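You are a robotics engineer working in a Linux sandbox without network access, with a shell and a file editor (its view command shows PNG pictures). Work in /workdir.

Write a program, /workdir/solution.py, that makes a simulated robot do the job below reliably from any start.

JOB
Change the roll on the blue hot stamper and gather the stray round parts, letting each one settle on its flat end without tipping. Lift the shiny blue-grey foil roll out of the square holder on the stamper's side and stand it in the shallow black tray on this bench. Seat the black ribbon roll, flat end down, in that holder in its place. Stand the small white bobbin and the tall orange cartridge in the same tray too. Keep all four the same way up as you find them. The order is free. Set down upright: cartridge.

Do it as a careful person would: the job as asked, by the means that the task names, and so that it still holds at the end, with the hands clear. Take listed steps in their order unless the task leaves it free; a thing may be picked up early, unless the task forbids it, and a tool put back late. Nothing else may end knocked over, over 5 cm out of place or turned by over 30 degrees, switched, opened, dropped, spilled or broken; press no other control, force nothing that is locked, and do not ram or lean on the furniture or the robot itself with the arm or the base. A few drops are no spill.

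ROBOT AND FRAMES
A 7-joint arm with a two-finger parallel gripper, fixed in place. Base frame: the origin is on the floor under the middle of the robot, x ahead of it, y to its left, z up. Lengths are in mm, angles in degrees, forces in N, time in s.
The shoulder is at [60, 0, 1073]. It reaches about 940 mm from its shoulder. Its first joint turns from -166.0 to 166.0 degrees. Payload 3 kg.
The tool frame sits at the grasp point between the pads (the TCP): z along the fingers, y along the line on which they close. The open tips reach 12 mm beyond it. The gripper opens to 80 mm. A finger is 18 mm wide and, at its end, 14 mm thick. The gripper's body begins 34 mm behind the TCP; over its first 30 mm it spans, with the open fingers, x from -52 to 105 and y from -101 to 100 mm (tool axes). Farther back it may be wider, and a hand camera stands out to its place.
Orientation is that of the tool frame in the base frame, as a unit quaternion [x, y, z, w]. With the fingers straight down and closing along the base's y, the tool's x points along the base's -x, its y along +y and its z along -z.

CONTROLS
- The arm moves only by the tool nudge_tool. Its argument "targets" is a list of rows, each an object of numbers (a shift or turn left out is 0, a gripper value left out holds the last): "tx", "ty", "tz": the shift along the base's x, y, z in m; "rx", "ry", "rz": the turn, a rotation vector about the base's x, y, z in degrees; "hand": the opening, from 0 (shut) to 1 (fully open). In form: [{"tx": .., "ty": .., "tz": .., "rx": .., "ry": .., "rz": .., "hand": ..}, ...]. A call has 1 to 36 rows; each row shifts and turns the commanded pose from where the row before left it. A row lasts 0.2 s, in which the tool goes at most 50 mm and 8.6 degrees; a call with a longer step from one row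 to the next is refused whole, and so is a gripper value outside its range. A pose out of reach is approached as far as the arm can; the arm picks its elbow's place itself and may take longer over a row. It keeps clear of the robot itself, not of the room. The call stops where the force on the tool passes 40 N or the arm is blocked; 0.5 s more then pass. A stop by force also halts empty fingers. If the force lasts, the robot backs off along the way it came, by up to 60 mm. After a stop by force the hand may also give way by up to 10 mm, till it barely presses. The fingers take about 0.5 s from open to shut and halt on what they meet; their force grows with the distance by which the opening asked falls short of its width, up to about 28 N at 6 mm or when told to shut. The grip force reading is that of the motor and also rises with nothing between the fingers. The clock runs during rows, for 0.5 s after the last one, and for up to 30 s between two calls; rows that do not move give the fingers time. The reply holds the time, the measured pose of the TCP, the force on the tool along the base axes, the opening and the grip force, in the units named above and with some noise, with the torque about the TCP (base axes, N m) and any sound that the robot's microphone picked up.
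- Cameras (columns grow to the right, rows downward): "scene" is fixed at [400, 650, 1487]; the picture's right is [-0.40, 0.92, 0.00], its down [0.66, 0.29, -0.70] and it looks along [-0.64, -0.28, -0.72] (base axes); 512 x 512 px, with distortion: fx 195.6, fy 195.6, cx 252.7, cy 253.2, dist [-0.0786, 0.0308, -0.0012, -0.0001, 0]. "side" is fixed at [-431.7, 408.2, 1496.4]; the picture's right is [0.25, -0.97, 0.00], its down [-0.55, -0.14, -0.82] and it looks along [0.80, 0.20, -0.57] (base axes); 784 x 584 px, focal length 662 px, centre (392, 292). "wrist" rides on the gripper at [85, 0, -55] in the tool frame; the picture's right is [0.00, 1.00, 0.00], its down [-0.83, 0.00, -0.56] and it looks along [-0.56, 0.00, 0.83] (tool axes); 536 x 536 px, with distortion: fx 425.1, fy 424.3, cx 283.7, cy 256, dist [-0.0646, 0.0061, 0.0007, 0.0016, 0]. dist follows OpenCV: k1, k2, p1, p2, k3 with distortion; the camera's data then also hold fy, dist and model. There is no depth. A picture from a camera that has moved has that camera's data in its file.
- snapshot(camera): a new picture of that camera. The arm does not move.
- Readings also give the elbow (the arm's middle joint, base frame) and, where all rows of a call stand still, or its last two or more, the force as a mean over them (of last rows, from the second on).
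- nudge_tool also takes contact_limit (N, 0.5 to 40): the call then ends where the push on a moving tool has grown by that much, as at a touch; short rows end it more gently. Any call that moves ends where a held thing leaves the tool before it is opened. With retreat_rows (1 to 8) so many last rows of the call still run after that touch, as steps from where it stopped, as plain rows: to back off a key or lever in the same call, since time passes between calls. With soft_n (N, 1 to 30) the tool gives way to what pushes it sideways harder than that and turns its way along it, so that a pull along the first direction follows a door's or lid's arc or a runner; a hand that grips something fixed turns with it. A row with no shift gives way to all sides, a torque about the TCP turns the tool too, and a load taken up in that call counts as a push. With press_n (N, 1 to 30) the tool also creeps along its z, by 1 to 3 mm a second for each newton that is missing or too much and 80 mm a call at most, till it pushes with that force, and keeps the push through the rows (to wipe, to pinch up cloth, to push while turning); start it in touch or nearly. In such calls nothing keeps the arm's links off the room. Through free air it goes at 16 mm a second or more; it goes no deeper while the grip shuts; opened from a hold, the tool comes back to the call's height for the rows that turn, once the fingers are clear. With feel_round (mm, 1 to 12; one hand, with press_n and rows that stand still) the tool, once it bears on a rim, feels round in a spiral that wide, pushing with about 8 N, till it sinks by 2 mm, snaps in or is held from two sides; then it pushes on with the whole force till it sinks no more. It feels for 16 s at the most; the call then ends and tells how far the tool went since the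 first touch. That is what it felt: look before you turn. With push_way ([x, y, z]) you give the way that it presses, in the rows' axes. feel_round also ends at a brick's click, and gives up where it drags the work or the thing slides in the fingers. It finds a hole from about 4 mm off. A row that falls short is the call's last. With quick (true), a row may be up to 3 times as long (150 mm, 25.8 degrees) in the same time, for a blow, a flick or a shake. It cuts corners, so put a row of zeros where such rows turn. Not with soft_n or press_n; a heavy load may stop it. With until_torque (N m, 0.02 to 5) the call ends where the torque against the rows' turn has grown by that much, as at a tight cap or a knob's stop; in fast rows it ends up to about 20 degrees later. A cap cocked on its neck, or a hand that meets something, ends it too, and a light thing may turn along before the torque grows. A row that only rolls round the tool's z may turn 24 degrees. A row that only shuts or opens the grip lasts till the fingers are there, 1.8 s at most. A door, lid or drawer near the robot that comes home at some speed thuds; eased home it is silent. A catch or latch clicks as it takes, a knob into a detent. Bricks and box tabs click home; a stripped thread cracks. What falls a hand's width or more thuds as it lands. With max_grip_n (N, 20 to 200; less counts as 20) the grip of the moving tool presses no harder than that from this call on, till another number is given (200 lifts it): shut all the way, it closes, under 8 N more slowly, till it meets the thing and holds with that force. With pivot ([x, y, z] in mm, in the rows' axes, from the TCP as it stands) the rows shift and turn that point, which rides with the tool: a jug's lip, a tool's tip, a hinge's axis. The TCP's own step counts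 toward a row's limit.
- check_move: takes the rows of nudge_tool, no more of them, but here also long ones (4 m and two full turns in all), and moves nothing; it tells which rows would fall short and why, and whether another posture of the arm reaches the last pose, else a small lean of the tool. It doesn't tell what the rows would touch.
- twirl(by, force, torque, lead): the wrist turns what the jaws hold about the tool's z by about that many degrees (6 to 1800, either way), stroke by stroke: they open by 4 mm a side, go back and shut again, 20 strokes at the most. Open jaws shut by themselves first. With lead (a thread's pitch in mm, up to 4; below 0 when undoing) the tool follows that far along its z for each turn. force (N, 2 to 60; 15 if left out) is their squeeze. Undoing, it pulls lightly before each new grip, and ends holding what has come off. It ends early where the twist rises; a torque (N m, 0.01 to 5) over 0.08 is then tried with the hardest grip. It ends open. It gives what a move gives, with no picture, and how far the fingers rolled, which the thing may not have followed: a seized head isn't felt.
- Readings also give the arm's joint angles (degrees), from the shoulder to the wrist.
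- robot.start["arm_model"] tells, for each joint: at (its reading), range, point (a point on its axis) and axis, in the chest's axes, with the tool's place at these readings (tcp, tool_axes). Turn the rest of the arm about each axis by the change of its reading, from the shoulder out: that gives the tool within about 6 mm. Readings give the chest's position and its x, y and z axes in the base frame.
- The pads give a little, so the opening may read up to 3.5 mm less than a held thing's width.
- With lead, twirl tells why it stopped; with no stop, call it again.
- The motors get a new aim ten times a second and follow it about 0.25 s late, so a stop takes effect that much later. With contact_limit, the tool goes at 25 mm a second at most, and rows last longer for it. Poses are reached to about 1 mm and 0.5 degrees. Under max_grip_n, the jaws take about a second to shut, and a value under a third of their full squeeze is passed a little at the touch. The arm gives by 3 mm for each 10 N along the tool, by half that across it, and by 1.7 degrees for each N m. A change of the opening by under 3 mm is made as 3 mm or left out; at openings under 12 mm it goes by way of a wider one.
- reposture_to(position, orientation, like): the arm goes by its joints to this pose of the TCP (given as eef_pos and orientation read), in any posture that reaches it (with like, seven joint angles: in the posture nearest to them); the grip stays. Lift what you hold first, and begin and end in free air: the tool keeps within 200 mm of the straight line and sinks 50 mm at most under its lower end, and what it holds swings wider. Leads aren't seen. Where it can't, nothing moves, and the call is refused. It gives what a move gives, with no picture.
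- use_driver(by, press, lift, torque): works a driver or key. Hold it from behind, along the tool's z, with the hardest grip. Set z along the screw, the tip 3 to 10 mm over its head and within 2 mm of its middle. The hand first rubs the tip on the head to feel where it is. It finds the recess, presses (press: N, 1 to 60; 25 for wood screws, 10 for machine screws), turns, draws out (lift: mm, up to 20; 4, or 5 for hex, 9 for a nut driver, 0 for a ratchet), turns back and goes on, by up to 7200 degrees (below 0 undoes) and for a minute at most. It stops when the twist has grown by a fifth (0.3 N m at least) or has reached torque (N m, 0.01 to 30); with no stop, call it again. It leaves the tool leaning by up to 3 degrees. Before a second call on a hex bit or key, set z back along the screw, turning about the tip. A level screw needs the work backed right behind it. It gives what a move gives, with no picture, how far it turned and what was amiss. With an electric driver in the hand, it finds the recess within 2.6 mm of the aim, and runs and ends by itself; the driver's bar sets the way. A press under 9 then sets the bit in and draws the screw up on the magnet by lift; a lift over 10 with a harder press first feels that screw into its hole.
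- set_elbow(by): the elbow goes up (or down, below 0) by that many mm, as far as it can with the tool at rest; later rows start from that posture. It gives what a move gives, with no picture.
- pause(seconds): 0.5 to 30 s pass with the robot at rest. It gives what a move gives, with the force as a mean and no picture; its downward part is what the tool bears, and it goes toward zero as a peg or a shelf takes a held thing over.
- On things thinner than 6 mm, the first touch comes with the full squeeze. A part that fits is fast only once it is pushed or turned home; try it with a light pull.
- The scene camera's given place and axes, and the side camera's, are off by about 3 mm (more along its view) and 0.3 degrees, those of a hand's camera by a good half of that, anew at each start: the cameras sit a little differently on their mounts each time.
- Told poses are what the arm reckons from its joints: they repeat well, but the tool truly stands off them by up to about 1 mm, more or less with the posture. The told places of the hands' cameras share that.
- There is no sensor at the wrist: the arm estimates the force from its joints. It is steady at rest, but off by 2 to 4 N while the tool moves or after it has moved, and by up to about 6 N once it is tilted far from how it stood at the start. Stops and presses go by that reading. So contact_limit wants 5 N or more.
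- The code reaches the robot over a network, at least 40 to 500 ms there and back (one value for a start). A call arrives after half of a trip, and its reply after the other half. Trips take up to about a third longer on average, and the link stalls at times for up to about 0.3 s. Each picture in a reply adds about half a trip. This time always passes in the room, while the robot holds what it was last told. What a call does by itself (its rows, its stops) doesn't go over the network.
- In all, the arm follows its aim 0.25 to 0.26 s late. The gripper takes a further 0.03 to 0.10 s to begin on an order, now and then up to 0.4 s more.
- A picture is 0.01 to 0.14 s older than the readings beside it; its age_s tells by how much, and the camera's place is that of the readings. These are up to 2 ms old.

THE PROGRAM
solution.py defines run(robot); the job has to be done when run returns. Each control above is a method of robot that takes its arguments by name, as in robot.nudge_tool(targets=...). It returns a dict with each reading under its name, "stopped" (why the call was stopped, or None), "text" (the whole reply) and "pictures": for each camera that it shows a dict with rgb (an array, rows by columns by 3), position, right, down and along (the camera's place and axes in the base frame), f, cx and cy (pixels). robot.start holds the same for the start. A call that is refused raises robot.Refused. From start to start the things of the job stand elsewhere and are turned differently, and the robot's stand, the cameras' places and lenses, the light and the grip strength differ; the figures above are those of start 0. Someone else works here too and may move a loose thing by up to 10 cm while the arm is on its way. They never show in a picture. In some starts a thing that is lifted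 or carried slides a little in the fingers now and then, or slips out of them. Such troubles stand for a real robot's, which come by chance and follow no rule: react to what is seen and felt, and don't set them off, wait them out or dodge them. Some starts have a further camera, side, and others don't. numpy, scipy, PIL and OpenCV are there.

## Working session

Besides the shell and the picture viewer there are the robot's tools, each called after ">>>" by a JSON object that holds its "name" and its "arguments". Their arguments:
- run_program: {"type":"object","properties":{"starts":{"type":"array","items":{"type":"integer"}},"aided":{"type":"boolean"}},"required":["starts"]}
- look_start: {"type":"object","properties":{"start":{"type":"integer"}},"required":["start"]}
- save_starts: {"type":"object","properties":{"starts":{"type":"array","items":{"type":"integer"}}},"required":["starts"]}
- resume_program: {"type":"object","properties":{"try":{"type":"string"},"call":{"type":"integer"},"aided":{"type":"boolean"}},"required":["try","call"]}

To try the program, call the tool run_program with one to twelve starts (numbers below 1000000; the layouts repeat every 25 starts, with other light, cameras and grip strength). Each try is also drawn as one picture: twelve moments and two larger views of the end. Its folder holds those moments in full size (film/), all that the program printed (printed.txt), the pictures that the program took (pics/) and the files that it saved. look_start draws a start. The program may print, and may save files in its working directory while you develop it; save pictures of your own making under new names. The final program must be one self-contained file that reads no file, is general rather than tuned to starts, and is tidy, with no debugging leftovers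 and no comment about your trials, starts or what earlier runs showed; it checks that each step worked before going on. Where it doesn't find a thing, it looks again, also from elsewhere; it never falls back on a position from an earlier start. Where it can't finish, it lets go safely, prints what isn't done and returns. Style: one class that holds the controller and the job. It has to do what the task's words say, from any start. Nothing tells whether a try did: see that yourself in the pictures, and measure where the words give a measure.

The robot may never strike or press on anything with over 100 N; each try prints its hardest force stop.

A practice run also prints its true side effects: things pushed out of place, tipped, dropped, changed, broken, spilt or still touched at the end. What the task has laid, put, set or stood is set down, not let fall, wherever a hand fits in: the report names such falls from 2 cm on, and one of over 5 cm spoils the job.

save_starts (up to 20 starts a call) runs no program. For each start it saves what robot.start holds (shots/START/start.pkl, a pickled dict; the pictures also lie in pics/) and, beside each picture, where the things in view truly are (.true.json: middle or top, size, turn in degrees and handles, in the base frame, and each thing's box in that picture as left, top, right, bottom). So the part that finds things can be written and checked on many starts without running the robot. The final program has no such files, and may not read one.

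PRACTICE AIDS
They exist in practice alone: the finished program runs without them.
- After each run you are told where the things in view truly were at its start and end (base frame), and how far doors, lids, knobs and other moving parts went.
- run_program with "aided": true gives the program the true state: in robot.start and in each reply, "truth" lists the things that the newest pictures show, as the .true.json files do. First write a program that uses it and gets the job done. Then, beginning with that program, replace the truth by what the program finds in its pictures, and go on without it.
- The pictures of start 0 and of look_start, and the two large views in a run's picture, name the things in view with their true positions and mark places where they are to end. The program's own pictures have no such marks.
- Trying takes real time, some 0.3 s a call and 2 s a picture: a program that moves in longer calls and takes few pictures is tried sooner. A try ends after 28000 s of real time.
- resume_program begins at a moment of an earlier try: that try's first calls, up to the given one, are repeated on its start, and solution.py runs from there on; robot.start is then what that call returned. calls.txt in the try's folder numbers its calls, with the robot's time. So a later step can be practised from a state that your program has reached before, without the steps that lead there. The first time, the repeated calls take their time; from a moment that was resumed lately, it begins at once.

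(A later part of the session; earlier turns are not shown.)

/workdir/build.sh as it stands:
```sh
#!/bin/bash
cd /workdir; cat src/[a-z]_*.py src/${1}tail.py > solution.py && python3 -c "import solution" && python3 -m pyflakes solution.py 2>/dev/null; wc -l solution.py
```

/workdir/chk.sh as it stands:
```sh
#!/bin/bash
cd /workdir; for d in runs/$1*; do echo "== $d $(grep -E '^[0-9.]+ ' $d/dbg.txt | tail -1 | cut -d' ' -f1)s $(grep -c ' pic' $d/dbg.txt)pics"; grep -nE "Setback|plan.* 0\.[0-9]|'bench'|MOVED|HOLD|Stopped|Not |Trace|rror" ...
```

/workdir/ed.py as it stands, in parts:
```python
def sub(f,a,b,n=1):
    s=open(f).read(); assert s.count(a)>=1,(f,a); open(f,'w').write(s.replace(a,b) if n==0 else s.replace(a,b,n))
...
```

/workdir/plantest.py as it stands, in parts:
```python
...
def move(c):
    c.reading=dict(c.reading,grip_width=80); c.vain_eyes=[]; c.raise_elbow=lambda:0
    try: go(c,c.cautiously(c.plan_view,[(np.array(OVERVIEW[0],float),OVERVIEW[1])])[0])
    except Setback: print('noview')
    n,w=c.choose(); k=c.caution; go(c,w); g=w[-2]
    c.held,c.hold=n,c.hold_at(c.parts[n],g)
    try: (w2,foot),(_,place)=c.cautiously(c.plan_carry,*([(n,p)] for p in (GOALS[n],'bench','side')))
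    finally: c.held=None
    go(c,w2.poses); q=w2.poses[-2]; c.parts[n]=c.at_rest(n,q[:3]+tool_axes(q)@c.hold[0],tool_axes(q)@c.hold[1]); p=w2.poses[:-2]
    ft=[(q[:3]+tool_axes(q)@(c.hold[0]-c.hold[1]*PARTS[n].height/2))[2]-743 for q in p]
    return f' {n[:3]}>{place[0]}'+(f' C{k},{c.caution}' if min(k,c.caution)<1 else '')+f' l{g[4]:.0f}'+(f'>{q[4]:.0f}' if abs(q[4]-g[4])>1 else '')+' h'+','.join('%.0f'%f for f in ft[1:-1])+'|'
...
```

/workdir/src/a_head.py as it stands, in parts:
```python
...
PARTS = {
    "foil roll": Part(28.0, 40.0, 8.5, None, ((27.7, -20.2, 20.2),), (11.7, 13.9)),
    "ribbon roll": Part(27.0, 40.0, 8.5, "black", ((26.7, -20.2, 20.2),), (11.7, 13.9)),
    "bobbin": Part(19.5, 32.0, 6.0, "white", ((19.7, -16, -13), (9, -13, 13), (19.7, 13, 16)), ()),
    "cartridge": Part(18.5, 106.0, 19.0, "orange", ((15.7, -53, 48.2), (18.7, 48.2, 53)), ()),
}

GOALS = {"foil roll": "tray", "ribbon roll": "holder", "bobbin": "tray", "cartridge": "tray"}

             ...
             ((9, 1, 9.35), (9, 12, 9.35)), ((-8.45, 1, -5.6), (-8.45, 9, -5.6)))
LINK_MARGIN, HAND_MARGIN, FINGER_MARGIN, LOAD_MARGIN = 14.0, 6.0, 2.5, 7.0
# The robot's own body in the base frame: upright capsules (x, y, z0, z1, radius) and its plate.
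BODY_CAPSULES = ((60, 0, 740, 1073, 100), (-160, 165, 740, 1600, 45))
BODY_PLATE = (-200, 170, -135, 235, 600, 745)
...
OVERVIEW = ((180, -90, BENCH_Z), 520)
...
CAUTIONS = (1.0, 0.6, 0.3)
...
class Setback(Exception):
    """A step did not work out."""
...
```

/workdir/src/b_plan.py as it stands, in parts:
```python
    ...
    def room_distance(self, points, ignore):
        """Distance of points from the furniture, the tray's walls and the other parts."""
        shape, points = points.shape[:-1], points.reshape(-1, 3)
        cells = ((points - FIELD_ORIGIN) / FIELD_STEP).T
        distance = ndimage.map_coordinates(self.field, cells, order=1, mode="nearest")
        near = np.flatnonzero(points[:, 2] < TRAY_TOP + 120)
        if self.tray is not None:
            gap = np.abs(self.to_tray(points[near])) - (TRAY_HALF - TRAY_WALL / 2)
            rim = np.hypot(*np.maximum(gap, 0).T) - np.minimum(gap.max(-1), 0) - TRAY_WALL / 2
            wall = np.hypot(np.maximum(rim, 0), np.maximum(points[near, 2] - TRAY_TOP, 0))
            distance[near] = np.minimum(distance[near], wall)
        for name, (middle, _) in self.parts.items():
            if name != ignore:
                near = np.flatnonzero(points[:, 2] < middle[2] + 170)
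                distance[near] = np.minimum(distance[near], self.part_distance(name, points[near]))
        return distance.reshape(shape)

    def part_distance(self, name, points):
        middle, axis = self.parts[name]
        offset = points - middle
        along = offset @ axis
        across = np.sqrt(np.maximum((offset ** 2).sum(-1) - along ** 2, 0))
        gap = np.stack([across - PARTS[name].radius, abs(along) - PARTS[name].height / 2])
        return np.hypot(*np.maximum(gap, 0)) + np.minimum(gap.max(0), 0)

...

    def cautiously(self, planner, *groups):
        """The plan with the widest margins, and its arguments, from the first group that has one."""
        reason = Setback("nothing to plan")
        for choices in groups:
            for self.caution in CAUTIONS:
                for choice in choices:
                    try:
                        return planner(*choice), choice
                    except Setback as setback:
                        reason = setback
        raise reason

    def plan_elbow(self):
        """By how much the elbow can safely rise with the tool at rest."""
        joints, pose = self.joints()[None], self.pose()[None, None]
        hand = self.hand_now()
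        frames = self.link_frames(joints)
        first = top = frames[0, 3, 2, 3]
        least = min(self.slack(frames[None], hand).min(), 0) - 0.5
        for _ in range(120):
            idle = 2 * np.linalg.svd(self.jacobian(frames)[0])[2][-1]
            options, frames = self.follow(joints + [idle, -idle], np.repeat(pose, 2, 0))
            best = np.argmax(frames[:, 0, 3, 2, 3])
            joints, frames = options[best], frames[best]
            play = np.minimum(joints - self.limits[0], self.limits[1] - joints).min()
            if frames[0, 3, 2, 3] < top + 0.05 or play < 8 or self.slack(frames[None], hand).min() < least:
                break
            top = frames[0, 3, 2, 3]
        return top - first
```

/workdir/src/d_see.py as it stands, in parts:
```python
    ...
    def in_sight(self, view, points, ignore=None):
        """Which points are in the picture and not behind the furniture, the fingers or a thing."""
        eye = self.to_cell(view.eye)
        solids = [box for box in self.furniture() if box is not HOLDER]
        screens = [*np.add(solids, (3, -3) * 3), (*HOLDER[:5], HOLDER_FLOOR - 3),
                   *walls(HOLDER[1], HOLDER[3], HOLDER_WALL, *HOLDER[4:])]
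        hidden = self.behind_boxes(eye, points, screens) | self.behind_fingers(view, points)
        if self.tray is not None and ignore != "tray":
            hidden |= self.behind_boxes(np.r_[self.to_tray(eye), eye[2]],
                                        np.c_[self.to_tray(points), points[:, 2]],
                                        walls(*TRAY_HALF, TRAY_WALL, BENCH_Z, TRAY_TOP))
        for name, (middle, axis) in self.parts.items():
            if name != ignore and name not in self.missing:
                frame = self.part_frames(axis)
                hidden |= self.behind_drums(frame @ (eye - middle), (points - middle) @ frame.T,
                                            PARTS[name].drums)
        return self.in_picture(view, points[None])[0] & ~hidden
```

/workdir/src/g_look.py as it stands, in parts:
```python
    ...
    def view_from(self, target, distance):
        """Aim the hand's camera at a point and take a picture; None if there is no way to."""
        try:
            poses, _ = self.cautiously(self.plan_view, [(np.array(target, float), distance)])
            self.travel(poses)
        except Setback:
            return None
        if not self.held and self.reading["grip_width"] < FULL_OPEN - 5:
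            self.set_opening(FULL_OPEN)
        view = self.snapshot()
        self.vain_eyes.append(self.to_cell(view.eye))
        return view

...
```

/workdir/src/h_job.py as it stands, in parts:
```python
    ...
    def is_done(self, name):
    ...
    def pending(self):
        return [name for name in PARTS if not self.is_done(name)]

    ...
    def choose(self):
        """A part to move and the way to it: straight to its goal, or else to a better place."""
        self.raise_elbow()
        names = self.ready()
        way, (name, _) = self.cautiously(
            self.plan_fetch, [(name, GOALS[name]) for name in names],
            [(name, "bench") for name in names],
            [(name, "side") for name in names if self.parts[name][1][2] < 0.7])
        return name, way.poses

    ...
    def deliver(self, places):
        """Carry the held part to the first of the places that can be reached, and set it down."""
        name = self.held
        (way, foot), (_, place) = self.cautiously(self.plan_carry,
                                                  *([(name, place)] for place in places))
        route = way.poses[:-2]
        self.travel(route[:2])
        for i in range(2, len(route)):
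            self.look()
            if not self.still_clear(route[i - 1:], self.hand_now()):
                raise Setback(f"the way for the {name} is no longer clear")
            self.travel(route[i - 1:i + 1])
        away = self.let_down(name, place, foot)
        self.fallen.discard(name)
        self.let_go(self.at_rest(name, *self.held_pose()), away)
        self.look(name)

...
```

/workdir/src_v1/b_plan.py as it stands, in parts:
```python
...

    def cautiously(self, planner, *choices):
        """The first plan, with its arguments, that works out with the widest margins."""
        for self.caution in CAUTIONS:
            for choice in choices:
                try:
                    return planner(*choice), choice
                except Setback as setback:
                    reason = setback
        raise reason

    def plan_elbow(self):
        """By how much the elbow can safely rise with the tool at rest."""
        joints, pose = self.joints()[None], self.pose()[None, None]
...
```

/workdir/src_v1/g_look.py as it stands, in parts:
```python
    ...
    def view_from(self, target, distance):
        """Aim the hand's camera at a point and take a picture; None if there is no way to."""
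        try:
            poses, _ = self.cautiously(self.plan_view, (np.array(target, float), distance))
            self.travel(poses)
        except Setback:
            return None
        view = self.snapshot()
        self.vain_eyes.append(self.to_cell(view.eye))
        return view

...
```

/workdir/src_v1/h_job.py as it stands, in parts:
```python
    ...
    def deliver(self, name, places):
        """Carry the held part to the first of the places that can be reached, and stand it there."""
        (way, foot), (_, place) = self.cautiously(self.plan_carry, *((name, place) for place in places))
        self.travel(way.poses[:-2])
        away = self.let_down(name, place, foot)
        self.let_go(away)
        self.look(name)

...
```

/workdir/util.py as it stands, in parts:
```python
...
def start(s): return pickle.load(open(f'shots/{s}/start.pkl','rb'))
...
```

```bash
cd /workdir && cat ed.py && cat > /tmp/e.py <<'E'
import sys; sys.path.insert(0,'/workdir')
from ed import *
sub(H,'''GOALS = {"foil roll": "tray", "ribbon roll": "holder", "bobbin": "tray", "cartridge": "tray"}''',
'''# Low parts go first: in the tray they are least in the way of the hand.
GOALS = {"bobbin": "tray", "foil roll": "tray", "ribbon roll": "holder", "cartridge": "tray"}''')
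sub(H,'''LINK_MARGIN, HAND_MARGIN, FINGER_MARGIN, LOAD_MARGIN = 14.0, 6.0, 2.5, 7.0
''','''LINK_MARGIN, HAND_MARGIN, FINGER_MARGIN, LOAD_MARGIN = 14.0, 6.0, 2.5, 7.0
TIPPING_MARGIN = 5.0  # kept from the standing cartridge on top of these
''')
sub(P,'''        for name, (middle, _) in self.parts.items():
            if name != ignore:
                near = np.flatnonzero(points[:, 2] < middle[2] + 170)
                distance[near] = np.minimum(distance[near], self.part_distance(name, points[near]))
''','''        for name, (middle, axis) in self.parts.items():
            if name != ignore:
                near = np.flatnonzero(points[:, 2] < middle[2] + 170)
                berth = TIPPING_MARGIN * axis[2] * (name == "cartridge")
                distance[near] = np.minimum(distance[near],
                                            self.part_distance(name, points[near]) - berth)
''')
s=open(P).read()
a=s.index('    def cautiously'); b=s.index('    def plan_elbow')
s=s[:a]+'''    def cautiously(self, planner, *choices):
        """The first choice of arguments for which there is a plan, and the one with most room."""
        reason = Setback("nothing to plan")
        for choice in choices:
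            for self.caution in CAUTIONS:
                try:
                    return planner(*choice), choice
                except Setback as setback:
                    reason = setback
        raise reason

'''+s[b:]
open(P,'w').write(s)
sub(G,'''self.cautiously(self.plan_view, [(np.array(target, float), distance)])''','''self.cautiously(self.plan_view, (np.array(target, float), distance))''')
sub(J,'''        way, (name, _) = self.cautiously(
            self.plan_fetch, [(name, GOALS[name]) for name in names],
            [(name, "bench") for name in names],
            [(name, "side") for name in names if self.parts[name][1][2] < 0.7])
''','''        way, (name, _) = self.cautiously(
            self.plan_fetch, *((name, GOALS[name]) for name in names),
            *((name, "bench") for name in names),
            *((name, "side") for name in names if self.parts[name][1][2] < 0.7))
''')
sub(J,'''*([(name, place)] for place in places))''','''*((name, place) for place in places))''')
sub(J,'''return [name for name in PARTS if not self.is_done(name)]''','''return [name for name in GOALS if not self.is_done(name)]''')
sub('/workdir/plantest.py','''[(np.array(OVERVIEW[0],float),OVERVIEW[1])])''','''(np.array(OVERVIEW[0],float),OVERVIEW[1]))''')
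sub('/workdir/plantest.py','''*([(n,p)] for p in''','''*((n,p) for p in''')
E
python3 /tmp/e.py && ./build.sh dev && export OMP_NUM_THREADS=1 && (timeout 560 python3 plantest.py 'range(0,13)' > /tmp/p1.txt 2>&1 & timeout 560 python3 plantest.py 'range(13,25)' > /tmp/p2.txt 2>&1; wait); cat /tmp/p1.txt /tmp/p2.txt
```

```text
def sub(f,a,b,n=1):
    s=open(f).read(); assert s.count(a)>=1,(f,a); open(f,'w').write(s.replace(a,b) if n==0 else s.replace(a,b,n))
def between(f,a,b,new):
    s=open(f).read(); i=s.index(a); j=s.index(b,i) if b else len(s); open(f,'w').write(s[:i]+new+s[j:])
H,P,M,S,C,F,G,J=['src/'+x for x in('a_head.py','b_plan.py','c_move.py','d_see.py','e_cell.py','f_parts.py','g_look.py','h_job.py')]
1672 solution.py
0: bob>t l-10 h37,45| foi>t l35 h262,49| rib>h l20 h40,236| car>t l25 h39,41|  16s
1: bob>t l-20 h45,46| foi>t l40 h260,54| rib>h l30 h66,259| car>t l10 h39,45|  16s
2: bob>t l-10 h39,41| foi>t l40 h269,179| rib>h l30 h56,260| car>t l-25 h37,40|  15s
3: bob>t l-30 h40,48| foi>t l30 h261,48| rib>h l40 h185,268| car>t l50 h39,39|  14s
4: bob>t l0 h38,39| foi>t l40 h256,40| rib>h l-50 h51,267| car>t l20 h39,50|  16s
5: bob>t l0 h40,45| foi>t l40 h264,63| rib>h l-50 h43,270| car>t l-10 h39,38|  15s
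6: bob>t l-10 h37,44| foi>t l40 h298,167| rib>h l40 h91,265| car>t l-30 h39,39|  15s
7: bob>t l15 h41,83| foi>t l40 h265,85| rib>h l45 h78,268| car>t l0 h39,46|  15s
8: bob>t l20 h38,39| foi>t l40 h262,68| rib>h l35 h110,255| car>t l-5 h36,45|  15s
9: bob>t l-10 h38,41| foi>t l45 h268,64| rib>h l35 h78,261| car>t l10 h43,41|  14s
10: bob>t l20 h38,40| foi>t l30 h258,46| rib>h l40 h94,263| car>t l-15 h38,40|  15s
11: bob>t l-5 h37,45| foi>t l35 h260,48| rib>h l35 h55,261| car>t l5 h38,46|  17s
12: bob>t l-30 h34,47| foi>t l30 h280,65| rib>h l-55 h174,280| car>t l35 h37,43|  14s
13: bob>t l-15 h38,44| foi>t l40 h259,45| rib>h l45 h112,253| car>t l-10 h38,45|  16s
14: bob>t l-20 h41,46| foi>t l35 h260,42| rib>h l-50 h44,261| car>t l-15 h39,47|  15s
15: bob>t l-10 h37,43| foi>t l30 h267,80| rib>h l20 h108,262| car>t l40 h38,39|  15s
16: bob>t l15 h37,44| foi>t l40 h255,119| rib>h l50 h102,261| car>t l15 h37,40|  14s
17: bob>t l15 h41,44| foi>t l35 h268,102| rib>h l40 h68,224| car>t l-10 h39,42|  15s
18: bob>t l20 h38,46| foi>t l30 h267,44| rib>h l-50 h41,255| car>t l40 h39,40|  15s
19: bob>t l-10 h40,46| foi>t l30 h255,152| rib>h l-55 h41,259| car>t l15 h38,40|  16s
20: bob>t C0.3,1.0 l-40 h44,43| foi>t l40 h264,95| rib>h l35 h41,236| car>t l-30 h39,46|  16s
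21: bob>t l0 h37,39| foi>t l35 h262,43| rib>h l35 h40,264| car>t l0 h37,46|  16s
22: bob>t l-10 h39,41| foi>t l40 h257,47| rib>h l-50 h178,262| car>t l25 h37,39|  17s
23: bob>t l-25 h39,49| foi>t l30 h262,45| rib>h C0.6,1.0 l35 h38,252| car>t l-15 h38,42|  17s
24: bob>t l0 h38,45| foi>t l30 h262,49| rib>h C0.3,1.0 l35 h90,241| car>t l0 h39,66|  15s
```

>>> {"name": "run_program", "arguments": {"starts": [3,9,10,11,12,16], "aided": true}}

```text
start 3: the program ran to its end; ended at 302 s after 143 calls; force stops 0; side effects: none; picture: runs/010_start3/film.png
truly, at the start (base frame, mm): foil roll middle [790.0, 480.0, 983.0], turned -90.0 degrees; tray middle [570.0, 323.0, 754.0], turned 168.0 degrees; ribbon roll middle [528.0, 76.0, 763.0], turned -121.0 degrees; hot stamper foil holder top [790.0, 480.0, 963.0], turned -90.0 degrees; bobbin middle [643.0, 182.0, 759.0], turned 22.0 degrees; glue cartridge middle [853.0, 421.0, 796.0], turned -59.0 degrees; hot staker heat dial middle [697.0, -41.0, 1183.0], turned to -0.0 degrees (shut 0.0, open 240.0); hot staker power switch middle [698.0, 35.0, 1183.0], turned to 0.0 degrees (shut 0.0, open 90.0)
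truly, at the end (base frame, mm): foil roll middle [547.0, 371.0, 767.0], turned -119.0 degrees; tray middle [570.0, 324.0, 754.0], turned 168.0 degrees; ribbon roll middle [790.0, 480.0, 983.0], turned -96.0 degrees; hot stamper foil holder top [790.0, 480.0, 963.0], turned -90.0 degrees; bobbin middle [606.0, 296.0, 763.0], turned 42.0 degrees; glue cartridge middle [619.0, 367.0, 800.0], turned -30.0 degrees; hot stamper heat dial middle [627.0, 569.0, 1183.0], turned to 0.0 degrees (shut 0.0, open 240.0); hot stamper hot head middle [739.0, 604.0, 1032.0], slid to -0.0 (shut 0.0, open 76.0); hot stamper power switch middle [628.0, 645.0, 1183.0], turned to 0.0 degrees (shut 0.0, open 90.0); set up instruction sleeve middle [1066.0, 445.0, 1327.0], turned to 0.0 degrees (shut -20.0, open 50.0); hot stamper right start button middle [545.0, 510.0, 813.0], slid to -0.0 (shut 0.0, open 5.0); hot staker power switch middle [698.0, 35.0, 1183.0], turned to 0.0 degrees (shut 0.0, open 90.0)
truly, parts that move: hot staker heat dial turns from 0 (shut) to 240 (open) degrees: -0 at the start, -0 to -0 on the way, -0 at the end; hot staker power switch turns from 0 (shut) to 90 (open) degrees: 0 at the start, 0 to 0 on the way, 0 at the end; hot staker right start button slides from 0 (shut) to 5 (open) mm: -0 at the start, -0 to -0 on the way, -0 at the end; hot staker hot head slides from 0 (shut) to 74 (open) mm: -0 at the start, -0 to -0 on the way, -0 at the end; hot stamper heat dial turns from 0 (shut) to 240 (open) degrees: 0 at the start, 0 to 0 on the way, 0 at the end; hot stamper hot head slides from 0 (shut) to 76 (open) mm: -0 at the start, -0 to -0 on the way, -0 at the end; hot stamper power switch turns from 0 (shut) to 90 (open) degrees: 0 at the start,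 0 to 0 on the way, 0 at the end; hot stamper right start button slides from 0 (shut) to 5 (open) mm: -0 at the start, -0 to -0 on the way, -0 at the end

start 9: the program ran to its end; ended at 317 s after 139 calls; force stops 0; side effects: none; picture: runs/010_start9/film.png
truly, at the start (base frame, mm): foil roll middle [740.0, 280.0, 983.0], turned -90.0 degrees; tray middle [479.0, 121.0, 754.0], turned 4.0 degrees; ribbon roll middle [675.0, 72.0, 763.0], turned -95.0 degrees; hot stamper foil holder top [740.0, 280.0, 963.0], turned -90.0 degrees; bobbin middle [771.0, 62.0, 759.0], turned 138.0 degrees; glue cartridge middle [507.0, 253.0, 796.0], turned -176.0 degrees; hot stamper heat dial middle [577.0, 369.0, 1183.0], turned to 0.0 degrees (shut 0.0, open 240.0); hot stamper power switch middle [578.0, 445.0, 1183.0], turned to 0.0 degrees (shut 0.0, open 90.0)
truly, at the end (base frame, mm): foil roll middle [518.0, 85.0, 767.0], turned -110.0 degrees; tray middle [480.0, 121.0, 754.0], turned 4.0 degrees; ribbon roll middle [741.0, 279.0, 983.0], turned -101.0 degrees; hot stamper foil holder top [740.0, 280.0, 963.0], turned -90.0 degrees; bobbin middle [520.0, 148.0, 763.0], turned 128.0 degrees; glue cartridge middle [437.0, 169.0, 800.0], turned -175.0 degrees; hot stamper heat dial middle [577.0, 369.0, 1183.0], turned to 0.0 degrees (shut 0.0, open 240.0); hot stamper hot head middle [689.0, 404.0, 1032.0], slid to -0.0 (shut 0.0, open 76.0); hot stamper power switch middle [578.0, 445.0, 1183.0], turned to 0.0 degrees (shut 0.0, open 90.0); set up instruction sleeve middle [1016.0, 245.0, 1327.0], turned to 0.0 degrees (shut -20.0, open 50.0); hot staker power switch middle [648.0, -165.0, 1183.0], turned to 0.0 degrees (shut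 0.0, open 90.0); hot stamping instruction sleeve middle [690.0, 565.0, 1438.0], turned to 0.0 degrees (shut -12.0, open 50.0); hot stamper right start button middle [495.0, 310.0, 813.0], slid to -0.0 (shut 0.0, open 5.0)
truly, parts that move: hot stamper heat dial turns from 0 (shut) to 240 (open) degrees: 0 at the start, 0 to 0 on the way, 0 at the end; hot stamper power switch turns from 0 (shut) to 90 (open) degrees: 0 at the start, 0 to 0 on the way, 0 at the end; hot stamper hot head slides from 0 (shut) to 76 (open) mm: -0 at the start, -0 to -0 on the way, -0 at the end; hot stamper right start button slides from 0 (shut) to 5 (open) mm: -0 at the start, -0 to -0 on the way, -0 at the end; hot staker power switch turns from 0 (shut) to 90 (open) degrees: 0 at the start, 0 to 0 on the way, 0 at the end; hot staker heat dial turns from 0 (shut) to 240 (open) degrees: -0 at the start, -0 to -0 on the way, -0 at the end; hot staker hot head slides from 0 (shut) to 74 (open) mm: -0 at the start, -0 to -0 on the way, -0 at the end; hot staker left start button slides from 0 (shut) to 5 (open) mm: -0 at the start, -0 to -0 on the way, -0 at the end

start 10: the program ran to its end; ended at 286 s after 119 calls; force stops 0; side effects: none; picture: runs/010_start10/film.png
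truly, at the start (base frame, mm): foil roll middle [148.0, 827.0, 983.0], turned -45.0 degrees; tray middle [86.0, 536.0, 754.0], turned 52.0 degrees; ribbon roll middle [197.0, 365.0, 763.0], turned 63.0 degrees; hot stamper foil holder top [148.0, 827.0, 963.0], turned -45.0 degrees; bobbin middle [332.0, 615.0, 759.0], turned -58.0 degrees; glue cartridge middle [381.0, 694.0, 796.0], turned 31.0 degrees
truly, at the end (base frame, mm): foil roll middle [34.0, 535.0, 767.0], turned -55.0 degrees; tray middle [86.0, 536.0, 754.0], turned 52.0 degrees; ribbon roll middle [150.0, 826.0, 983.0], turned 68.0 degrees; hot stamper foil holder top [148.0, 827.0, 963.0], turned -45.0 degrees; bobbin middle [126.0, 553.0, 763.0], turned -19.0 degrees; glue cartridge middle [71.0, 599.0, 800.0], turned 31.0 degrees; hot stamper hot head middle [25.0, 879.0, 1032.0], slid to -0.0 (shut 0.0, open 76.0); hot stamper right start button middle [-46.0, 675.0, 813.0], slid to -0.0 (shut 0.0, open 5.0); hot stamping instruction sleeve middle [-88.0, 993.0, 1438.0], turned to 0.0 degrees (shut -12.0, open 50.0)
truly, parts that move: hot staker left start button slides from 0 (shut) to 5 (open) mm: -0 at the start, -0 to -0 on the way, -0 at the end; hot stamper right start button slides from 0 (shut) to 5 (open) mm: -0 at the start, -0 to -0 on the way, -0 at the end; hot stamper hot head slides from 0 (shut) to 76 (open) mm: -0 at the start, -0 to -0 on the way, -0 at the end; hot staker hot head slides from 0 (shut) to 74 (open) mm: -0 at the start, -0 to -0 on the way, -0 at the end; hot stamping instruction sleeve turns from -12 (shut) to 50 (open) degrees: 0 at the start, 0 to 0 on the way, 0 at the end; hot staker right start button slides from 0 (shut) to 5 (open) mm: -0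 at the start, -0 to -0 on the way, -0 at the end

start 11: the program ran to its end; ended at 645 s after 210 calls; force stops 1, the hardest at 66 N; side effects: stamper foil tipped; stamper foil on the floor; stamper foil was dropped, not set down; picture: runs/010_start11/film.png
truly, at the start (base frame, mm): foil roll middle [330.0, -690.0, 983.0], turned 180.0 degrees; tray middle [217.0, -469.0, 754.0], turned 70.0 degrees; ribbon roll middle [50.0, -486.0, 763.0], turned 39.0 degrees; hot stamper foil holder top [330.0, -690.0, 963.0], turned 180.0 degrees; bobbin middle [38.0, -405.0, 759.0], turned 38.0 degrees; glue cartridge middle [105.0, -707.0, 796.0], turned -121.0 degrees; hot staker power switch middle [-115.0, -598.0, 1183.0], turned to 0.0 degrees (shut 0.0, open 90.0); hot staker heat dial middle [-191.0, -597.0, 1183.0], turned to -0.0 degrees (shut 0.0, open 240.0); hot stamper heat dial middle [419.0, -527.0, 1183.0], turned to 0.0 degrees (shut 0.0, open 240.0); hot staker left start button middle [-60.0, -515.0, 813.0], slid to -0.0 (shut 0.0, open 5.0); hot staker hot head middle [-157.0, -709.0, 1034.0], slid to -0.0 (shut 0.0, open 74.0)
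truly, at the end (base frame, mm): 
truly, parts that move: hot staker power switch turns from 0 (shut) to 90 (open) degrees: 0 at the start, 0 to 0 on the way, 0 at the end; hot staker heat dial turns from 0 (shut) to 240 (open) degrees: -0 at the start, -0 to -0 on the way, -0 at the end; hot stamper heat dial turns from 0 (shut) to 240 (open) degrees: 0 at the start, 0 to 0 on the way, 0 at the end; hot staker left start button slides from 0 (shut) to 5 (open) mm: -0 at the start, -0 to -0 on the way, -0 at the end; hot staker hot head slides from 0 (shut) to 74 (open) mm: -0 at the start, -0 to -0 on the way, -0 at the end; hot stamper hot head slides from 0 (shut) to 76 (open) mm: -0 at the start, -0 to -0 on the way, -0 at the end; hot stamper right start button slides from 0 (shut) to 5 (open) mm: -0 at the start, -0 to -0 on the way, -0 at the end; set up instruction sleeve turns from -20 (shut) to 50 (open) degrees: 0 at the start, 0 to 0 on the way, 0 at the end

start 12: the program ran to its end; ended at 330 s after 142 calls; force stops 0; side effects: none; picture: runs/010_start12/film.png
truly, at the start (base frame, mm): foil roll middle [78.0, 827.0, 983.0], turned -45.0 degrees; tray middle [27.0, 523.0, 754.0], turned -61.0 degrees; ribbon roll middle [236.0, 305.0, 763.0], turned -36.0 degrees; hot stamper foil holder top [78.0, 827.0, 963.0], turned -45.0 degrees; bobbin middle [224.0, 571.0, 759.0], turned 177.0 degrees; glue cartridge middle [0.0, 718.0, 796.0], turned 118.0 degrees; hot staker power switch middle [328.0, 448.0, 1183.0], turned to 0.0 degrees (shut 0.0, open 90.0); hot staker heat dial middle [381.0, 393.0, 1183.0], turned to -0.0 degrees (shut 0.0, open 240.0); hot staker hot head middle [436.0, 497.0, 1034.0], slid to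 -0.0 (shut 0.0, open 74.0); hot stamper heat dial middle [-100.0, 775.0, 1183.0], turned to 0.0 degrees (shut 0.0, open 240.0); hot staker left start button middle [230.0, 428.0, 813.0], slid to -0.0 (shut 0.0, open 5.0); hot stamper power switch middle [-153.0, 830.0, 1183.0], turned to 0.0 degrees (shut 0.0, open 90.0); hot stamper hot head middle [-46.0, 879.0, 1032.0], slid to -0.0 (shut 0.0, open 76.0)
truly, at the end (base frame, mm): foil roll middle [49.0, 572.0, 767.0], turned -75.0 degrees; tray middle [27.0, 523.0, 754.0], turned -61.0 degrees; ribbon roll middle [78.0, 826.0, 983.0], turned -22.0 degrees; hot stamper foil holder top [78.0, 827.0, 963.0], turned -45.0 degrees; bobbin middle [65.0, 498.0, 763.0], turned -179.0 degrees; glue cartridge middle [-35.0, 533.0, 800.0], turned 118.0 degrees; hot stamper heat dial middle [-100.0, 775.0, 1183.0], turned to 0.0 degrees (shut 0.0, open 240.0); hot stamper hot head middle [-46.0, 879.0, 1032.0], slid to -0.0 (shut 0.0, open 76.0); hot stamper power switch middle [-153.0, 830.0, 1183.0], turned to 0.0 degrees (shut 0.0, open 90.0); set up instruction sleeve middle [298.0, 998.0, 1327.0], turned to 0.0 degrees (shut -20.0, open 50.0); hot staker power switch middle [328.0, 448.0, 1183.0], turned to 0.0 degrees (shut 0.0, open 90.0); hot stamper right start button middle [-117.0, 675.0, 813.0], slid to -0.0 (shut 0.0, open 5.0); hot stamping instruction sleeve middle [-159.0, 993.0, 1438.0], turned to 0.0 degrees (shut -12.0, open 50.0)
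truly, parts that move: hot staker power switch turns from 0 (shut) to 90 (open) degrees: 0 at the start, 0 to 0 on the way, 0 at the end; hot staker heat dial turns from 0 (shut) to 240 (open) degrees: -0 at the start, -0 to -0 on the way, -0 at the end; hot staker hot head slides from 0 (shut) to 74 (open) mm: -0 at the start, -0 to -0 on the way, -0 at the end; hot stamper heat dial turns from 0 (shut) to 240 (open) degrees: 0 at the start, 0 to 0 on the way, 0 at the end; hot staker left start button slides from 0 (shut) to 5 (open) mm: -0 at the start, -0 to -0 on the way, -0 at the end; hot stamper power switch turns from 0 (shut) to 90 (open) degrees: 0 at the start, 0 to 0 on the way, 0 at the end; hot stamper hot head slides from 0 (shut) to 76 (open) mm: -0 at the start, -0 to -0 on the way, -0 at the end; set up instruction sleeve turns from -20 (shut) to 50 (open) degrees: 0 at the start, 0 to 0 on the way, 0 at the end

start 16: the program ran to its end; ended at 252 s after 118 calls; force stops 0; side effects: none; picture: runs/010_start16/film.png
truly, at the start (base frame, mm): foil roll middle [120.0, 590.0, 983.0], turned 0.0 degrees; tray middle [259.0, 544.0, 754.0], turned -82.0 degrees; ribbon roll middle [602.0, 315.0, 763.0], turned 27.0 degrees; hot stamper foil holder top [120.0, 590.0, 963.0], turned 0.0 degrees; bobbin middle [428.0, 679.0, 759.0], turned -172.0 degrees; glue cartridge middle [442.0, 397.0, 796.0], turned 155.0 degrees; hot stamper heat dial middle [31.0, 427.0, 1183.0], turned to 0.0 degrees (shut 0.0, open 240.0); hot stamper power switch middle [-45.0, 428.0, 1183.0], turned to 0.0 degrees (shut 0.0, open 90.0); hot stamper hot head middle [-4.0, 539.0, 1032.0], slid to -0.0 (shut 0.0, open 76.0); hot stamper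 right start button middle [90.0, 345.0, 813.0], slid to -0.0 (shut 0.0, open 5.0); hot stamping instruction sleeve middle [-165.0, 540.0, 1438.0], turned to 0.0 degrees (shut -12.0, open 50.0); hot stamper left start button middle [-100.0, 345.0, 813.0], slid to -0.0 (shut 0.0, open 5.0)
truly, at the end (base frame, mm): foil roll middle [296.0, 580.0, 767.0], turned -20.0 degrees; tray middle [259.0, 543.0, 754.0], turned -83.0 degrees; ribbon roll middle [122.0, 590.0, 983.0], turned 77.0 degrees; hot stamper foil holder top [120.0, 590.0, 963.0], turned 0.0 degrees; bobbin middle [283.0, 504.0, 763.0], turned -112.0 degrees; glue cartridge middle [214.0, 502.0, 800.0], turned 83.0 degrees; hot stamper heat dial middle [31.0, 427.0, 1183.0], turned to 0.0 degrees (shut 0.0, open 240.0); hot stamper hot head middle [-4.0, 539.0, 1032.0], slid to -0.0 (shut 0.0, open 76.0); hot stamper power switch middle [-45.0, 428.0, 1183.0], turned to 0.0 degrees (shut 0.0, open 90.0); set up instruction sleeve middle [155.0, 866.0, 1327.0], turned to 0.0 degrees (shut -20.0, open 50.0); hot staker power switch middle [565.0, 498.0, 1183.0], turned to 0.0 degrees (shut 0.0, open 90.0); hot stamping instruction sleeve middle [-165.0, 540.0, 1438.0], turned to 0.0 degrees (shut -12.0, open 50.0); hot stamper right start button middle [90.0, 345.0, 813.0], slid to -0.0 (shut 0.0, open 5.0)
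truly, parts that move: hot stamper heat dial turns from 0 (shut) to 240 (open) degrees: 0 at the start, 0 to 0 on the way, 0 at the end; hot stamper power switch turns from 0 (shut) to 90 (open) degrees: 0 at the start, 0 to 0 on the way, 0 at the end; hot stamper hot head slides from 0 (shut) to 76 (open) mm: -0 at the start, -0 to -0 on the way, -0 at the end; hot stamper right start button slides from 0 (shut) to 5 (open) mm: -0 at the start, -0 to -0 on the way, -0 at the end; hot stamping instruction sleeve turns from -12 (shut) to 50 (open) degrees: 0 at the start, 0 to 0 on the way, 0 at the end; hot stamper left start button slides from 0 (shut) to 5 (open) mm: -0 at the start, -0 to -0 on the way, -0 at the end; hot staker power switch turns from 0 (shut) to 90 (open) degrees: 0 at the start, 0 to 0 on the way, 0 at the end; hot staker heat dial turns from 0 (shut) to 240 (open) degrees: -0 at the start, -0 to -0 on the way, -0 at the end
```

```bash
cd /workdir && ./chk.sh 010 30; sed -n 1,200p runs/010_start11/dbg.txt | cut -c1-170 | head -90
```

```text
== runs/010_start10 285.1s 48pics
== runs/010_start11 644.1s 85pics
16:Setback: the bobbin slipped out of the fingers.
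60:Setback: the foil roll slipped out of the fingers.
92:plan plan_carry ('ribbon roll', 'holder') 0.3
189:Not done: the foil roll has not been set in the tray.
== runs/010_start12 329.4s 56pics
19:Setback: the bobbin slipped out of the fingers.
76:plan plan_fetch ('ribbon roll', 'holder') 0.6
== runs/010_start16 252.1s 48pics
== runs/010_start3 302.4s 55pics
84:Setback: the way to the cartridge is too tight.
96:Setback: the way to the cartridge is too tight.
== runs/010_start9 316.8s 55pics
71:Setback: the ribbon roll slipped out of the fingers.
6.4 pic0 find_cell [ 154.  -116.5 1170.4   45.   -34. ] F[0.0, 0.3, -0.3] w80.0 
22.6 pic1 find_cell [  61.8    0.2 1163.3  179.7  -42.1] F[0.1, -1.0, 1.0] w80.0 
    False unsure ['bob!', 'rib!', 'tra!']  foi=0.9 tra=? rib=? bob=? car=3.0 
    False unsure []  foi=0.9 tra=1.5 rib=1.9 bob=1.4 car=3.0 
    False unsure []  foi=0.9 tra=1.7 rib=1.9 bob=1.4 car=3.0 
plan plan_fetch ('bobbin', 'tray') 1.0
37.9 pic2 close_in [ 295.5 -278.7  848.8 -120.2   -4.9] F[-0.4, -0.9, 0.3] w61.0 
    True unsure []  foi=0.9 tra=1.7 rib=1.9 bob=0.2 car=3.0 
41.5 pic3 close_in [ 293.6 -284.6  804.3 -119.7   -5. ] F[-0.5, -1.4, 0.4] w61.0 
    True unsure []  foi=0.9 tra=1.7 rib=1.9 bob=0.2 car=3.0 
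44.3 pic4 close_in [ 292.8 -285.7  781.  -120.2   -5. ] F[-0.5, -1.7, 0.4] w61.0 
    True unsure []  foi=0.9 tra=1.7 rib=1.9 bob=0.6 car=3.0 
46.6 pic5 close_in [ 292.4 -287.1  768.9 -119.8   -5.1] F[-0.6, -0.3, 1.0] w61.0 
    True unsure []  foi=0.9 tra=1.7 rib=1.9 bob=0.6 car=3.0 
51.5 stop [ 292.6 -287.6  797.2 -120.2   -4.9] F[-1.1, 0.2, 0.3] w0.0 stopped in row 8: the held thing left the tool; the commanded pose is 
Setback: the bobbin slipped out of the fingers.
59.0 pic6 survey [ 168.9 -109.3 1170.7 -119.9  -25.9] F[-0.3, 0.1, 0.6] w80.0 
    False unsure ['foi']  foi=0.9 tra=0.8 rib=0.7 bob=1.0 car=1.1 
64.8 pic7 survey [  39.5   -1.8 1170.4 -179.9  -34. ] F[-0.9, -0.8, 0.3] w80.0 
    True unsure []  foi=0.3 tra=0.7 rib=0.7 bob=1.0 car=1.1 
plan plan_fetch ('bobbin', 'tray') 1.0
77.1 pic8 close_in [ 296.8 -281.7  848.1 -120.2   -5. ] F[-0.6, -0.9, 0.6] w60.8 
    True unsure []  foi=0.3 tra=0.7 rib=0.7 bob=0.6 car=1.1 
80.7 pic9 close_in [ 295.1 -285.7  805.6 -119.8   -5. ] F[-0.3, -0.4, -0.1] w60.8 
    True unsure []  foi=0.3 tra=0.7 rib=0.7 bob=0.7 car=1.1 
83.6 pic10 close_in [ 293.7 -287.5  780.8 -119.8   -5. ] F[-0.3, -0.6, 0.8] w60.8 
    True unsure []  foi=0.3 tra=0.7 rib=0.7 bob=1.0 car=1.1 
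85.9 pic11 close_in [ 292.7 -288.7  769.  -120.2   -5. ] F[-0.6, 0.0, 0.5] w60.8 
    True unsure []  foi=0.3 tra=0.7 rib=0.7 bob=1.1 car=1.1 
88.0 stop [ 292.7 -288.7  769.8 -120.2   -4.9] F[-0.5, 0.2, 0.3] w38.2 stopped in row 1: the force on the tool passed its limit at 66 N (the 
90.5 pic12 fetch [ 292.9 -288.5  801.3 -120.2   -5. ] F[0.0, -1.0, -0.1] w38.2 
    False unsure []  foi=0.3 tra=0.7 rib=0.7 bob=1.0/t2 car=1.1 
plan plan_carry ('bobbin', 'tray') 1.0
95.3 pic13 deliver [ 253.8 -281.8  806.7 -120.2   -4.9] F[0.0, -0.8, -0.2] w38.2 
    False unsure []  foi=0.3 tra=0.7 rib=0.7 bob=0.4/t2 car=1.1 
99.0 pic14 deliver [ 194.7 -245.7  815.2 -120.3   -5.1] F[-0.4, -0.6, 0.0] w38.2 
    False unsure []  foi=0.3 tra=0.7 rib=0.7 bob=0.7/t2 car=1.1 
102.5 pic15 let_down [ 145.9 -192.1  805.6 -119.8   -4.7] F[-0.1, -0.4, 0.3] w38.2 
    False unsure []  foi=0.3 tra=0.7 rib=0.7 bob=0.7/t2 car=1.1 
105.5 pic16 let_down [ 146.  -191.5  791.6 -119.8   -5.2] F[0.0, -0.3, 0.4] w38.2 
    False unsure []  foi=0.3 tra=0.7 rib=0.7 bob=1.2/t2 car=1.1 
111.6 stop [ 146.2 -191.6  774.  -119.8   -4.7] F[0.2, -1.3, 2.0] w38.2 stopped in row 21: the force on the tool changed by as much as was ask
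117.0 pic17 deliver [ 149.5 -187.4  854.2 -119.9   -5.2] F[-0.7, -0.4, -0.5] w51.2 
    True unsure []  foi=0.3 tra=0.7 rib=0.7 bob=0.4 car=1.1 
124.2 pic18 survey [ 168.5 -108.5 1170.4 -119.8  -25.8] F[-1.0, -1.0, 0.8] w80.0 
    False unsure []  foi=0.3 tra=0.9 rib=0.7 bob=0.4 car=1.1 
plan plan_fetch ('foil roll', 'tray') 1.0
135.2 pic19 close_in [  45.7  -16.7 1060.   -20.    34.6] F[0.5, -1.7, 0.2] w80.0 
    True unsure []  foi=0.6 tra=0.9 rib=0.7 bob=0.4 car=1.1 
138.6 pic20 close_in [  19.9   -7.1 1024.2  -20.    35.1] F[-0.6, -1.2, -0.3] w80.0 
    True unsure []  foi=0.6 tra=0.9 rib=0.7 bob=0.4 car=1.1 
141.5 pic21 close_in [   7.3   -2.9 1004.1  -20.    35.2] F[0.9, -1.2, 0.0] w80.0 
    True unsure []  foi=0.1 tra=0.9 rib=0.7 bob=0.4 car=1.1 
144.0 pic22 close_in [  1.4   0.3 994.7 -20.1  35.3] F[1.0, -2.0, -0.1] w80.0 
    True unsure []  foi=1.3 tra=0.9 rib=0.7 bob=0.4 car=1.1 
149.4 pic23 fetch [   1.6    0.2 1026.5  -20.    34.6] F[-0.5, -1.2, -0.5] w56.0 
    False unsure []  foi=0.9 tra=0.9 rib=0.7 bob=0.4 car=1.1 
plan plan_carry ('foil roll', 'tray') 1.0
154.5 stop [  89.8  -21.3 1038.   -19.6   34.8] F[0.6, -1.8, 0.2] w0.0 stopped in row 9: the held thing left the tool; the commanded pose is 
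Setback: the foil roll slipped out of the fingers.
161.6 pic24 survey [ 143.1  -99.5 1169.4   14.8  -33.8] F[-1.6, 0.5, -1.1] w79.6 
    False unsure ['foi!']  
172.1 pic25 survey [ 89.5 -60.5 949.3  89.6 -34. ] F[0.1, -1.4, 0.6] w79.6 
    False unsure ['foi!']  
177.5 pic26 survey [  66.7 -106.7  932.2   75.3  -50. ] F[0.5, 0.6, -1.4] w79.6 
    False unsure ['foi!']  
186.1 pic27 survey [ 432.8 -275.2 1049.7   15.1  -34.2] F[0.1, -0.2, -0.6] w79.6 
    False unsure ['foi!']  
194.4 pic28 survey [ 162.1   76.8 1079.9   59.7  -33.7] F[0.3, 0.5, -1.2] w79.6 
    False unsure ['foi!']  
207.1 pic29 survey [-130.5 -375.1 1022.    75.   -41.8] F[-0.2, -0.5, -1.3] w79.6 
    False unsure ['foi!']  
213.3 pic30 survey [  43.9 -231.4  969.4   75.   -50.1] F[0.1, -0.3, -0.2] w79.6 
    False unsure ['foi!']  
219.8 pic31 survey [ 262.3 -157.5  990.1   45.1  -34.2] F[0.4, 0.5, -1.0] w79.6 
    False unsure ['foi!']  
228.1 pic32 survey [ 666.3 -212.1 1071.3   30.1  -42. ] F[-1.2, 0.1, -0.9] w79.6 
    False unsure ['foi!']  
236.9 pic33 survey [ 179.6 -244.2 1142.6   89.9  -49.9] F[-0.7, -0.1, -1.3] w79.6 
    False unsure ['foi!']  
plan plan_fetch ('ribbon roll', 'holder') 1.0
249.2 pic34 close_in [ 249.8 -257.   825.7   60.2  -49.9] F[-0.3, 0.1, -1.4] w75.6 
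    True unsure ['foi!']  
253.9 pic35 close_in [ 266.6 -229.3  797.9   59.7  -49.9] F[0.3, 0.8, -0.9] w75.6 
    True unsure ['foi!']  
258.0 pic36 close_in [ 274.5 -213.5  782.4   59.7  -49.9] F[-0.1, 0.8, -0.2] w75.6 
    True unsure ['foi!']  
261.7 pic37 close_in [ 280.2 -205.5  774.7   60.   -50.1] F[0.0, 0.9, -0.9] w75.6 
    True unsure ['foi!']  
268.2 pic38 fetch [ 279.9 -205.1  807.    60.1  -50.1] F[0.4, 0.8, -1.9] w53.6 
```

View /workdir/runs/010_start11/film.png

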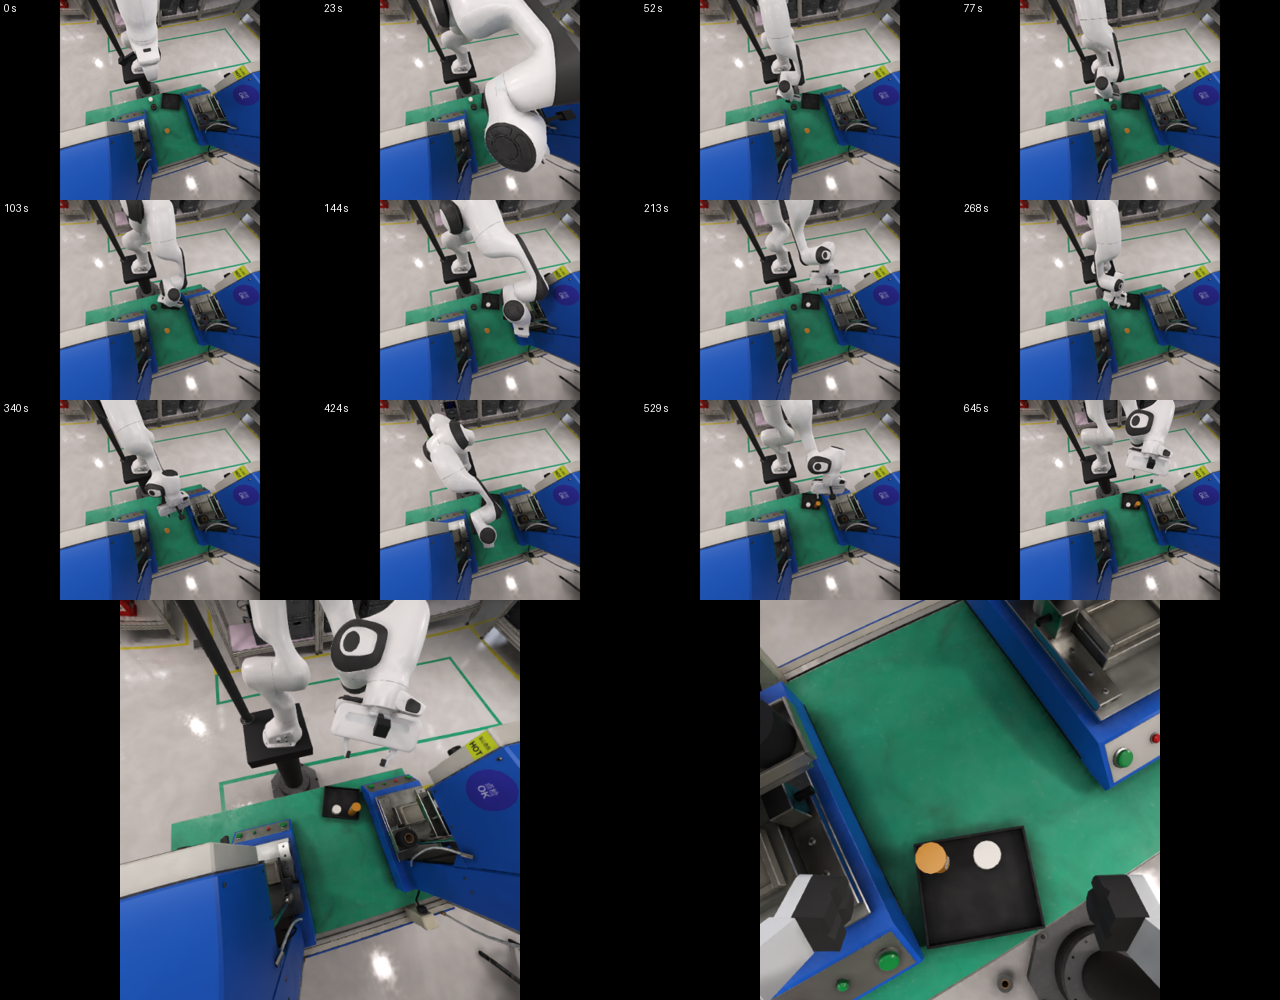

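```bash
cd /workdir && ls runs/010_start11; grep -n "66 N" -r runs/010_start11/*.txt | cut -c1-600; sed -n 25,45p runs/010_start11/calls.txt | cut -c1-200; grep -h "passed its limit" runs/*/dbg.txt | cut -c1-200; sed -n 76,110p runs/010_start3/dbg.txt | cut -c1-150
```

```text
calls.txt
dbg.txt
film
film.png
log.pkl
pics
printed.txt
solution.py
states.pkl
runs/010_start11/dbg.txt:30:88.0 stop [ 292.7 -288.7  769.8 -120.2   -4.9] F[-0.5, 0.2, 0.3] w38.2 stopped in row 1: the force on the tool passed its limit at 66 N (the 
25 77.5 s snapshot
26 80.7 s nudge_tool
27 81.1 s snapshot
28 83.6 s nudge_tool
29 84.0 s snapshot
30 85.9 s nudge_tool
31 86.3 s snapshot
32 88.0 s nudge_tool
33 90.5 s nudge_tool
34 90.9 s snapshot
35 95.3 s nudge_tool
36 95.7 s snapshot
37 99.0 s nudge_tool
38 99.4 s snapshot
39 102.5 s nudge_tool
40 102.9 s snapshot
41 105.5 s nudge_tool
42 105.9 s snapshot
43 111.6 s nudge_tool
44 112.9 s nudge_tool
45 117.0 s nudge_tool
88.0 stop [ 292.7 -288.7  769.8 -120.2   -4.9] F[-0.5, 0.2, 0.3] w38.2 stopped in row 1: the force on the tool passed its limit at 66 N (the 
179.7 stop [  0.1   0.9 994.5 -25.3  30.4] F[0.2, -1.8, 2.1] w53.8 stopped in row 22: the force on the tool changed by as much as was ask
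184.6 pic33 deliver [  30.7  -14.  1065.3  -25.2   30.4] F[-1.1, 0.3, 0.2] w65.8 
    True unsure []  foi=1.1 tra=1.0 rib=0.6 bob=1.1 car=0.7 
193.6 pic34 survey [ 147.2 -108.9 1169.    30.1  -34. ] F[-0.5, -1.0, 0.7] w79.8 
    False unsure []  foi=1.1 tra=1.5 rib=0.6 bob=1.1 car=0.7 
plan plan_fetch ('cartridge', 'tray') 1.0
202.7 pic35 close_in [114.1  32.5 882.  -29.8  49.7] F[0.0, -1.6, 1.5] w59.0 
    True unsure []  foi=1.1 tra=1.5 rib=0.6 bob=1.1 car=2.8 
Setback: the way to the cartridge is too tight.
212.4 pic36 survey [ 153.3 -116.  1168.9   44.9  -34.2] F[-0.2, -2.0, -0.4] w79.8 
    False unsure []  foi=1.1 tra=2.0 rib=0.6 bob=1.1 car=1.5 
plan plan_fetch ('cartridge', 'tray') 1.0
222.1 pic37 close_in [112.6  31.3 881.8 -30.   50.1] F[-0.3, -1.7, 1.2] w59.0 
    True unsure []  foi=1.1 tra=2.0 rib=0.6 bob=1.1 car=1.2 
225.0 pic38 close_in [ 84.6  48.8 852.6 -30.   50.2] F[-0.1, -2.2, 1.8] w59.0 
    True unsure []  foi=1.1 tra=2.0 rib=0.6 bob=1.1 car=1.2 
227.1 pic39 close_in [ 69.5  58.4 838.2 -30.   49.9] F[0.9, -1.3, 1.4] w59.0 
    True unsure []  foi=1.1 tra=2.0 rib=0.6 bob=1.1 car=1.8 
228.6 pic40 close_in [ 60.8  63.2 829.5 -29.9  49.9] F[0.1, -2.1, 0.9] w59.0 
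    True unsure []  foi=1.1 tra=2.0 rib=0.6 bob=1.1 car=2.4 
Setback: the way to the cartridge is too tight.
241.0 pic41 survey [ 153.  -116.9 1169.3   45.1  -34.1] F[0.1, -1.4, -0.8] w79.8 
    False unsure []  foi=1.1 tra=2.1 rib=0.6 bob=1.1 car=2.4 
plan plan_fetch ('cartridge', 'tray') 1.0
251.0 pic42 close_in [115.5  33.  875.2 -29.7  54.8] F[-0.2, -3.3, 2.7] w59.0 
    True unsure []  foi=1.1 tra=2.1 rib=0.6 bob=1.1 car=0.7 
253.9 pic43 close_in [ 85.6  48.  851.  -30.1  55.1] F[-1.5, -2.1, 1.5] w59.0 
    True unsure []  foi=1.1 tra=2.1 rib=0.6 bob=1.1 car=1.3 
256.0 pic44 close_in [ 69.3  58.4 836.6 -30.   55.2] F[1.4, -2.4, 1.0] w59.0 
    True unsure []  foi=1.1 tra=2.1 rib=0.6 bob=1.1 car=1.4 
257.9 pic45 close_in [ 60.1  63.7 830.4 -30.2  55. ] F[-0.3, -2.3, 1.6] w59.0 
    True unsure []  foi=1.1 tra=2.1 rib=0.6 bob=1.1 car=1.5 
261.8 pic46 fetch [ 60.5  63.3 861.7 -30.1  55.1] F[0.9, -1.6, -1.0] w36.7 
    False unsure []  foi=1.1 tra=2.1 rib=0.6 bob=1.1 car=1.3 
plan plan_carry ('cartridge', 'tray') 1.0
```

```bash
cd /workdir && cat > solution.py <<'E'
def run(robot):
    def n(tag,rows,**o):
        r=robot.nudge_tool(targets=rows,**o); print(tag,r['time_s'],r['eef_pos'],r['force'],r['grip_width'],r['grasp_force'],r['stopped']); return r
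    print([ (t['name'],t['centre'],t.get('tilt')) for t in robot.start.get('truth',[]) if t['name']=='bobbin'], robot.start.get('eef_pos'))
    n('shut',[{'hand':0}],max_grip_n=40)
    for k in range(3):
        n('open',[{'hand':61/80}]); n('shut',[{'hand':0}],max_grip_n=40)
E
```

```text
(no output)
```

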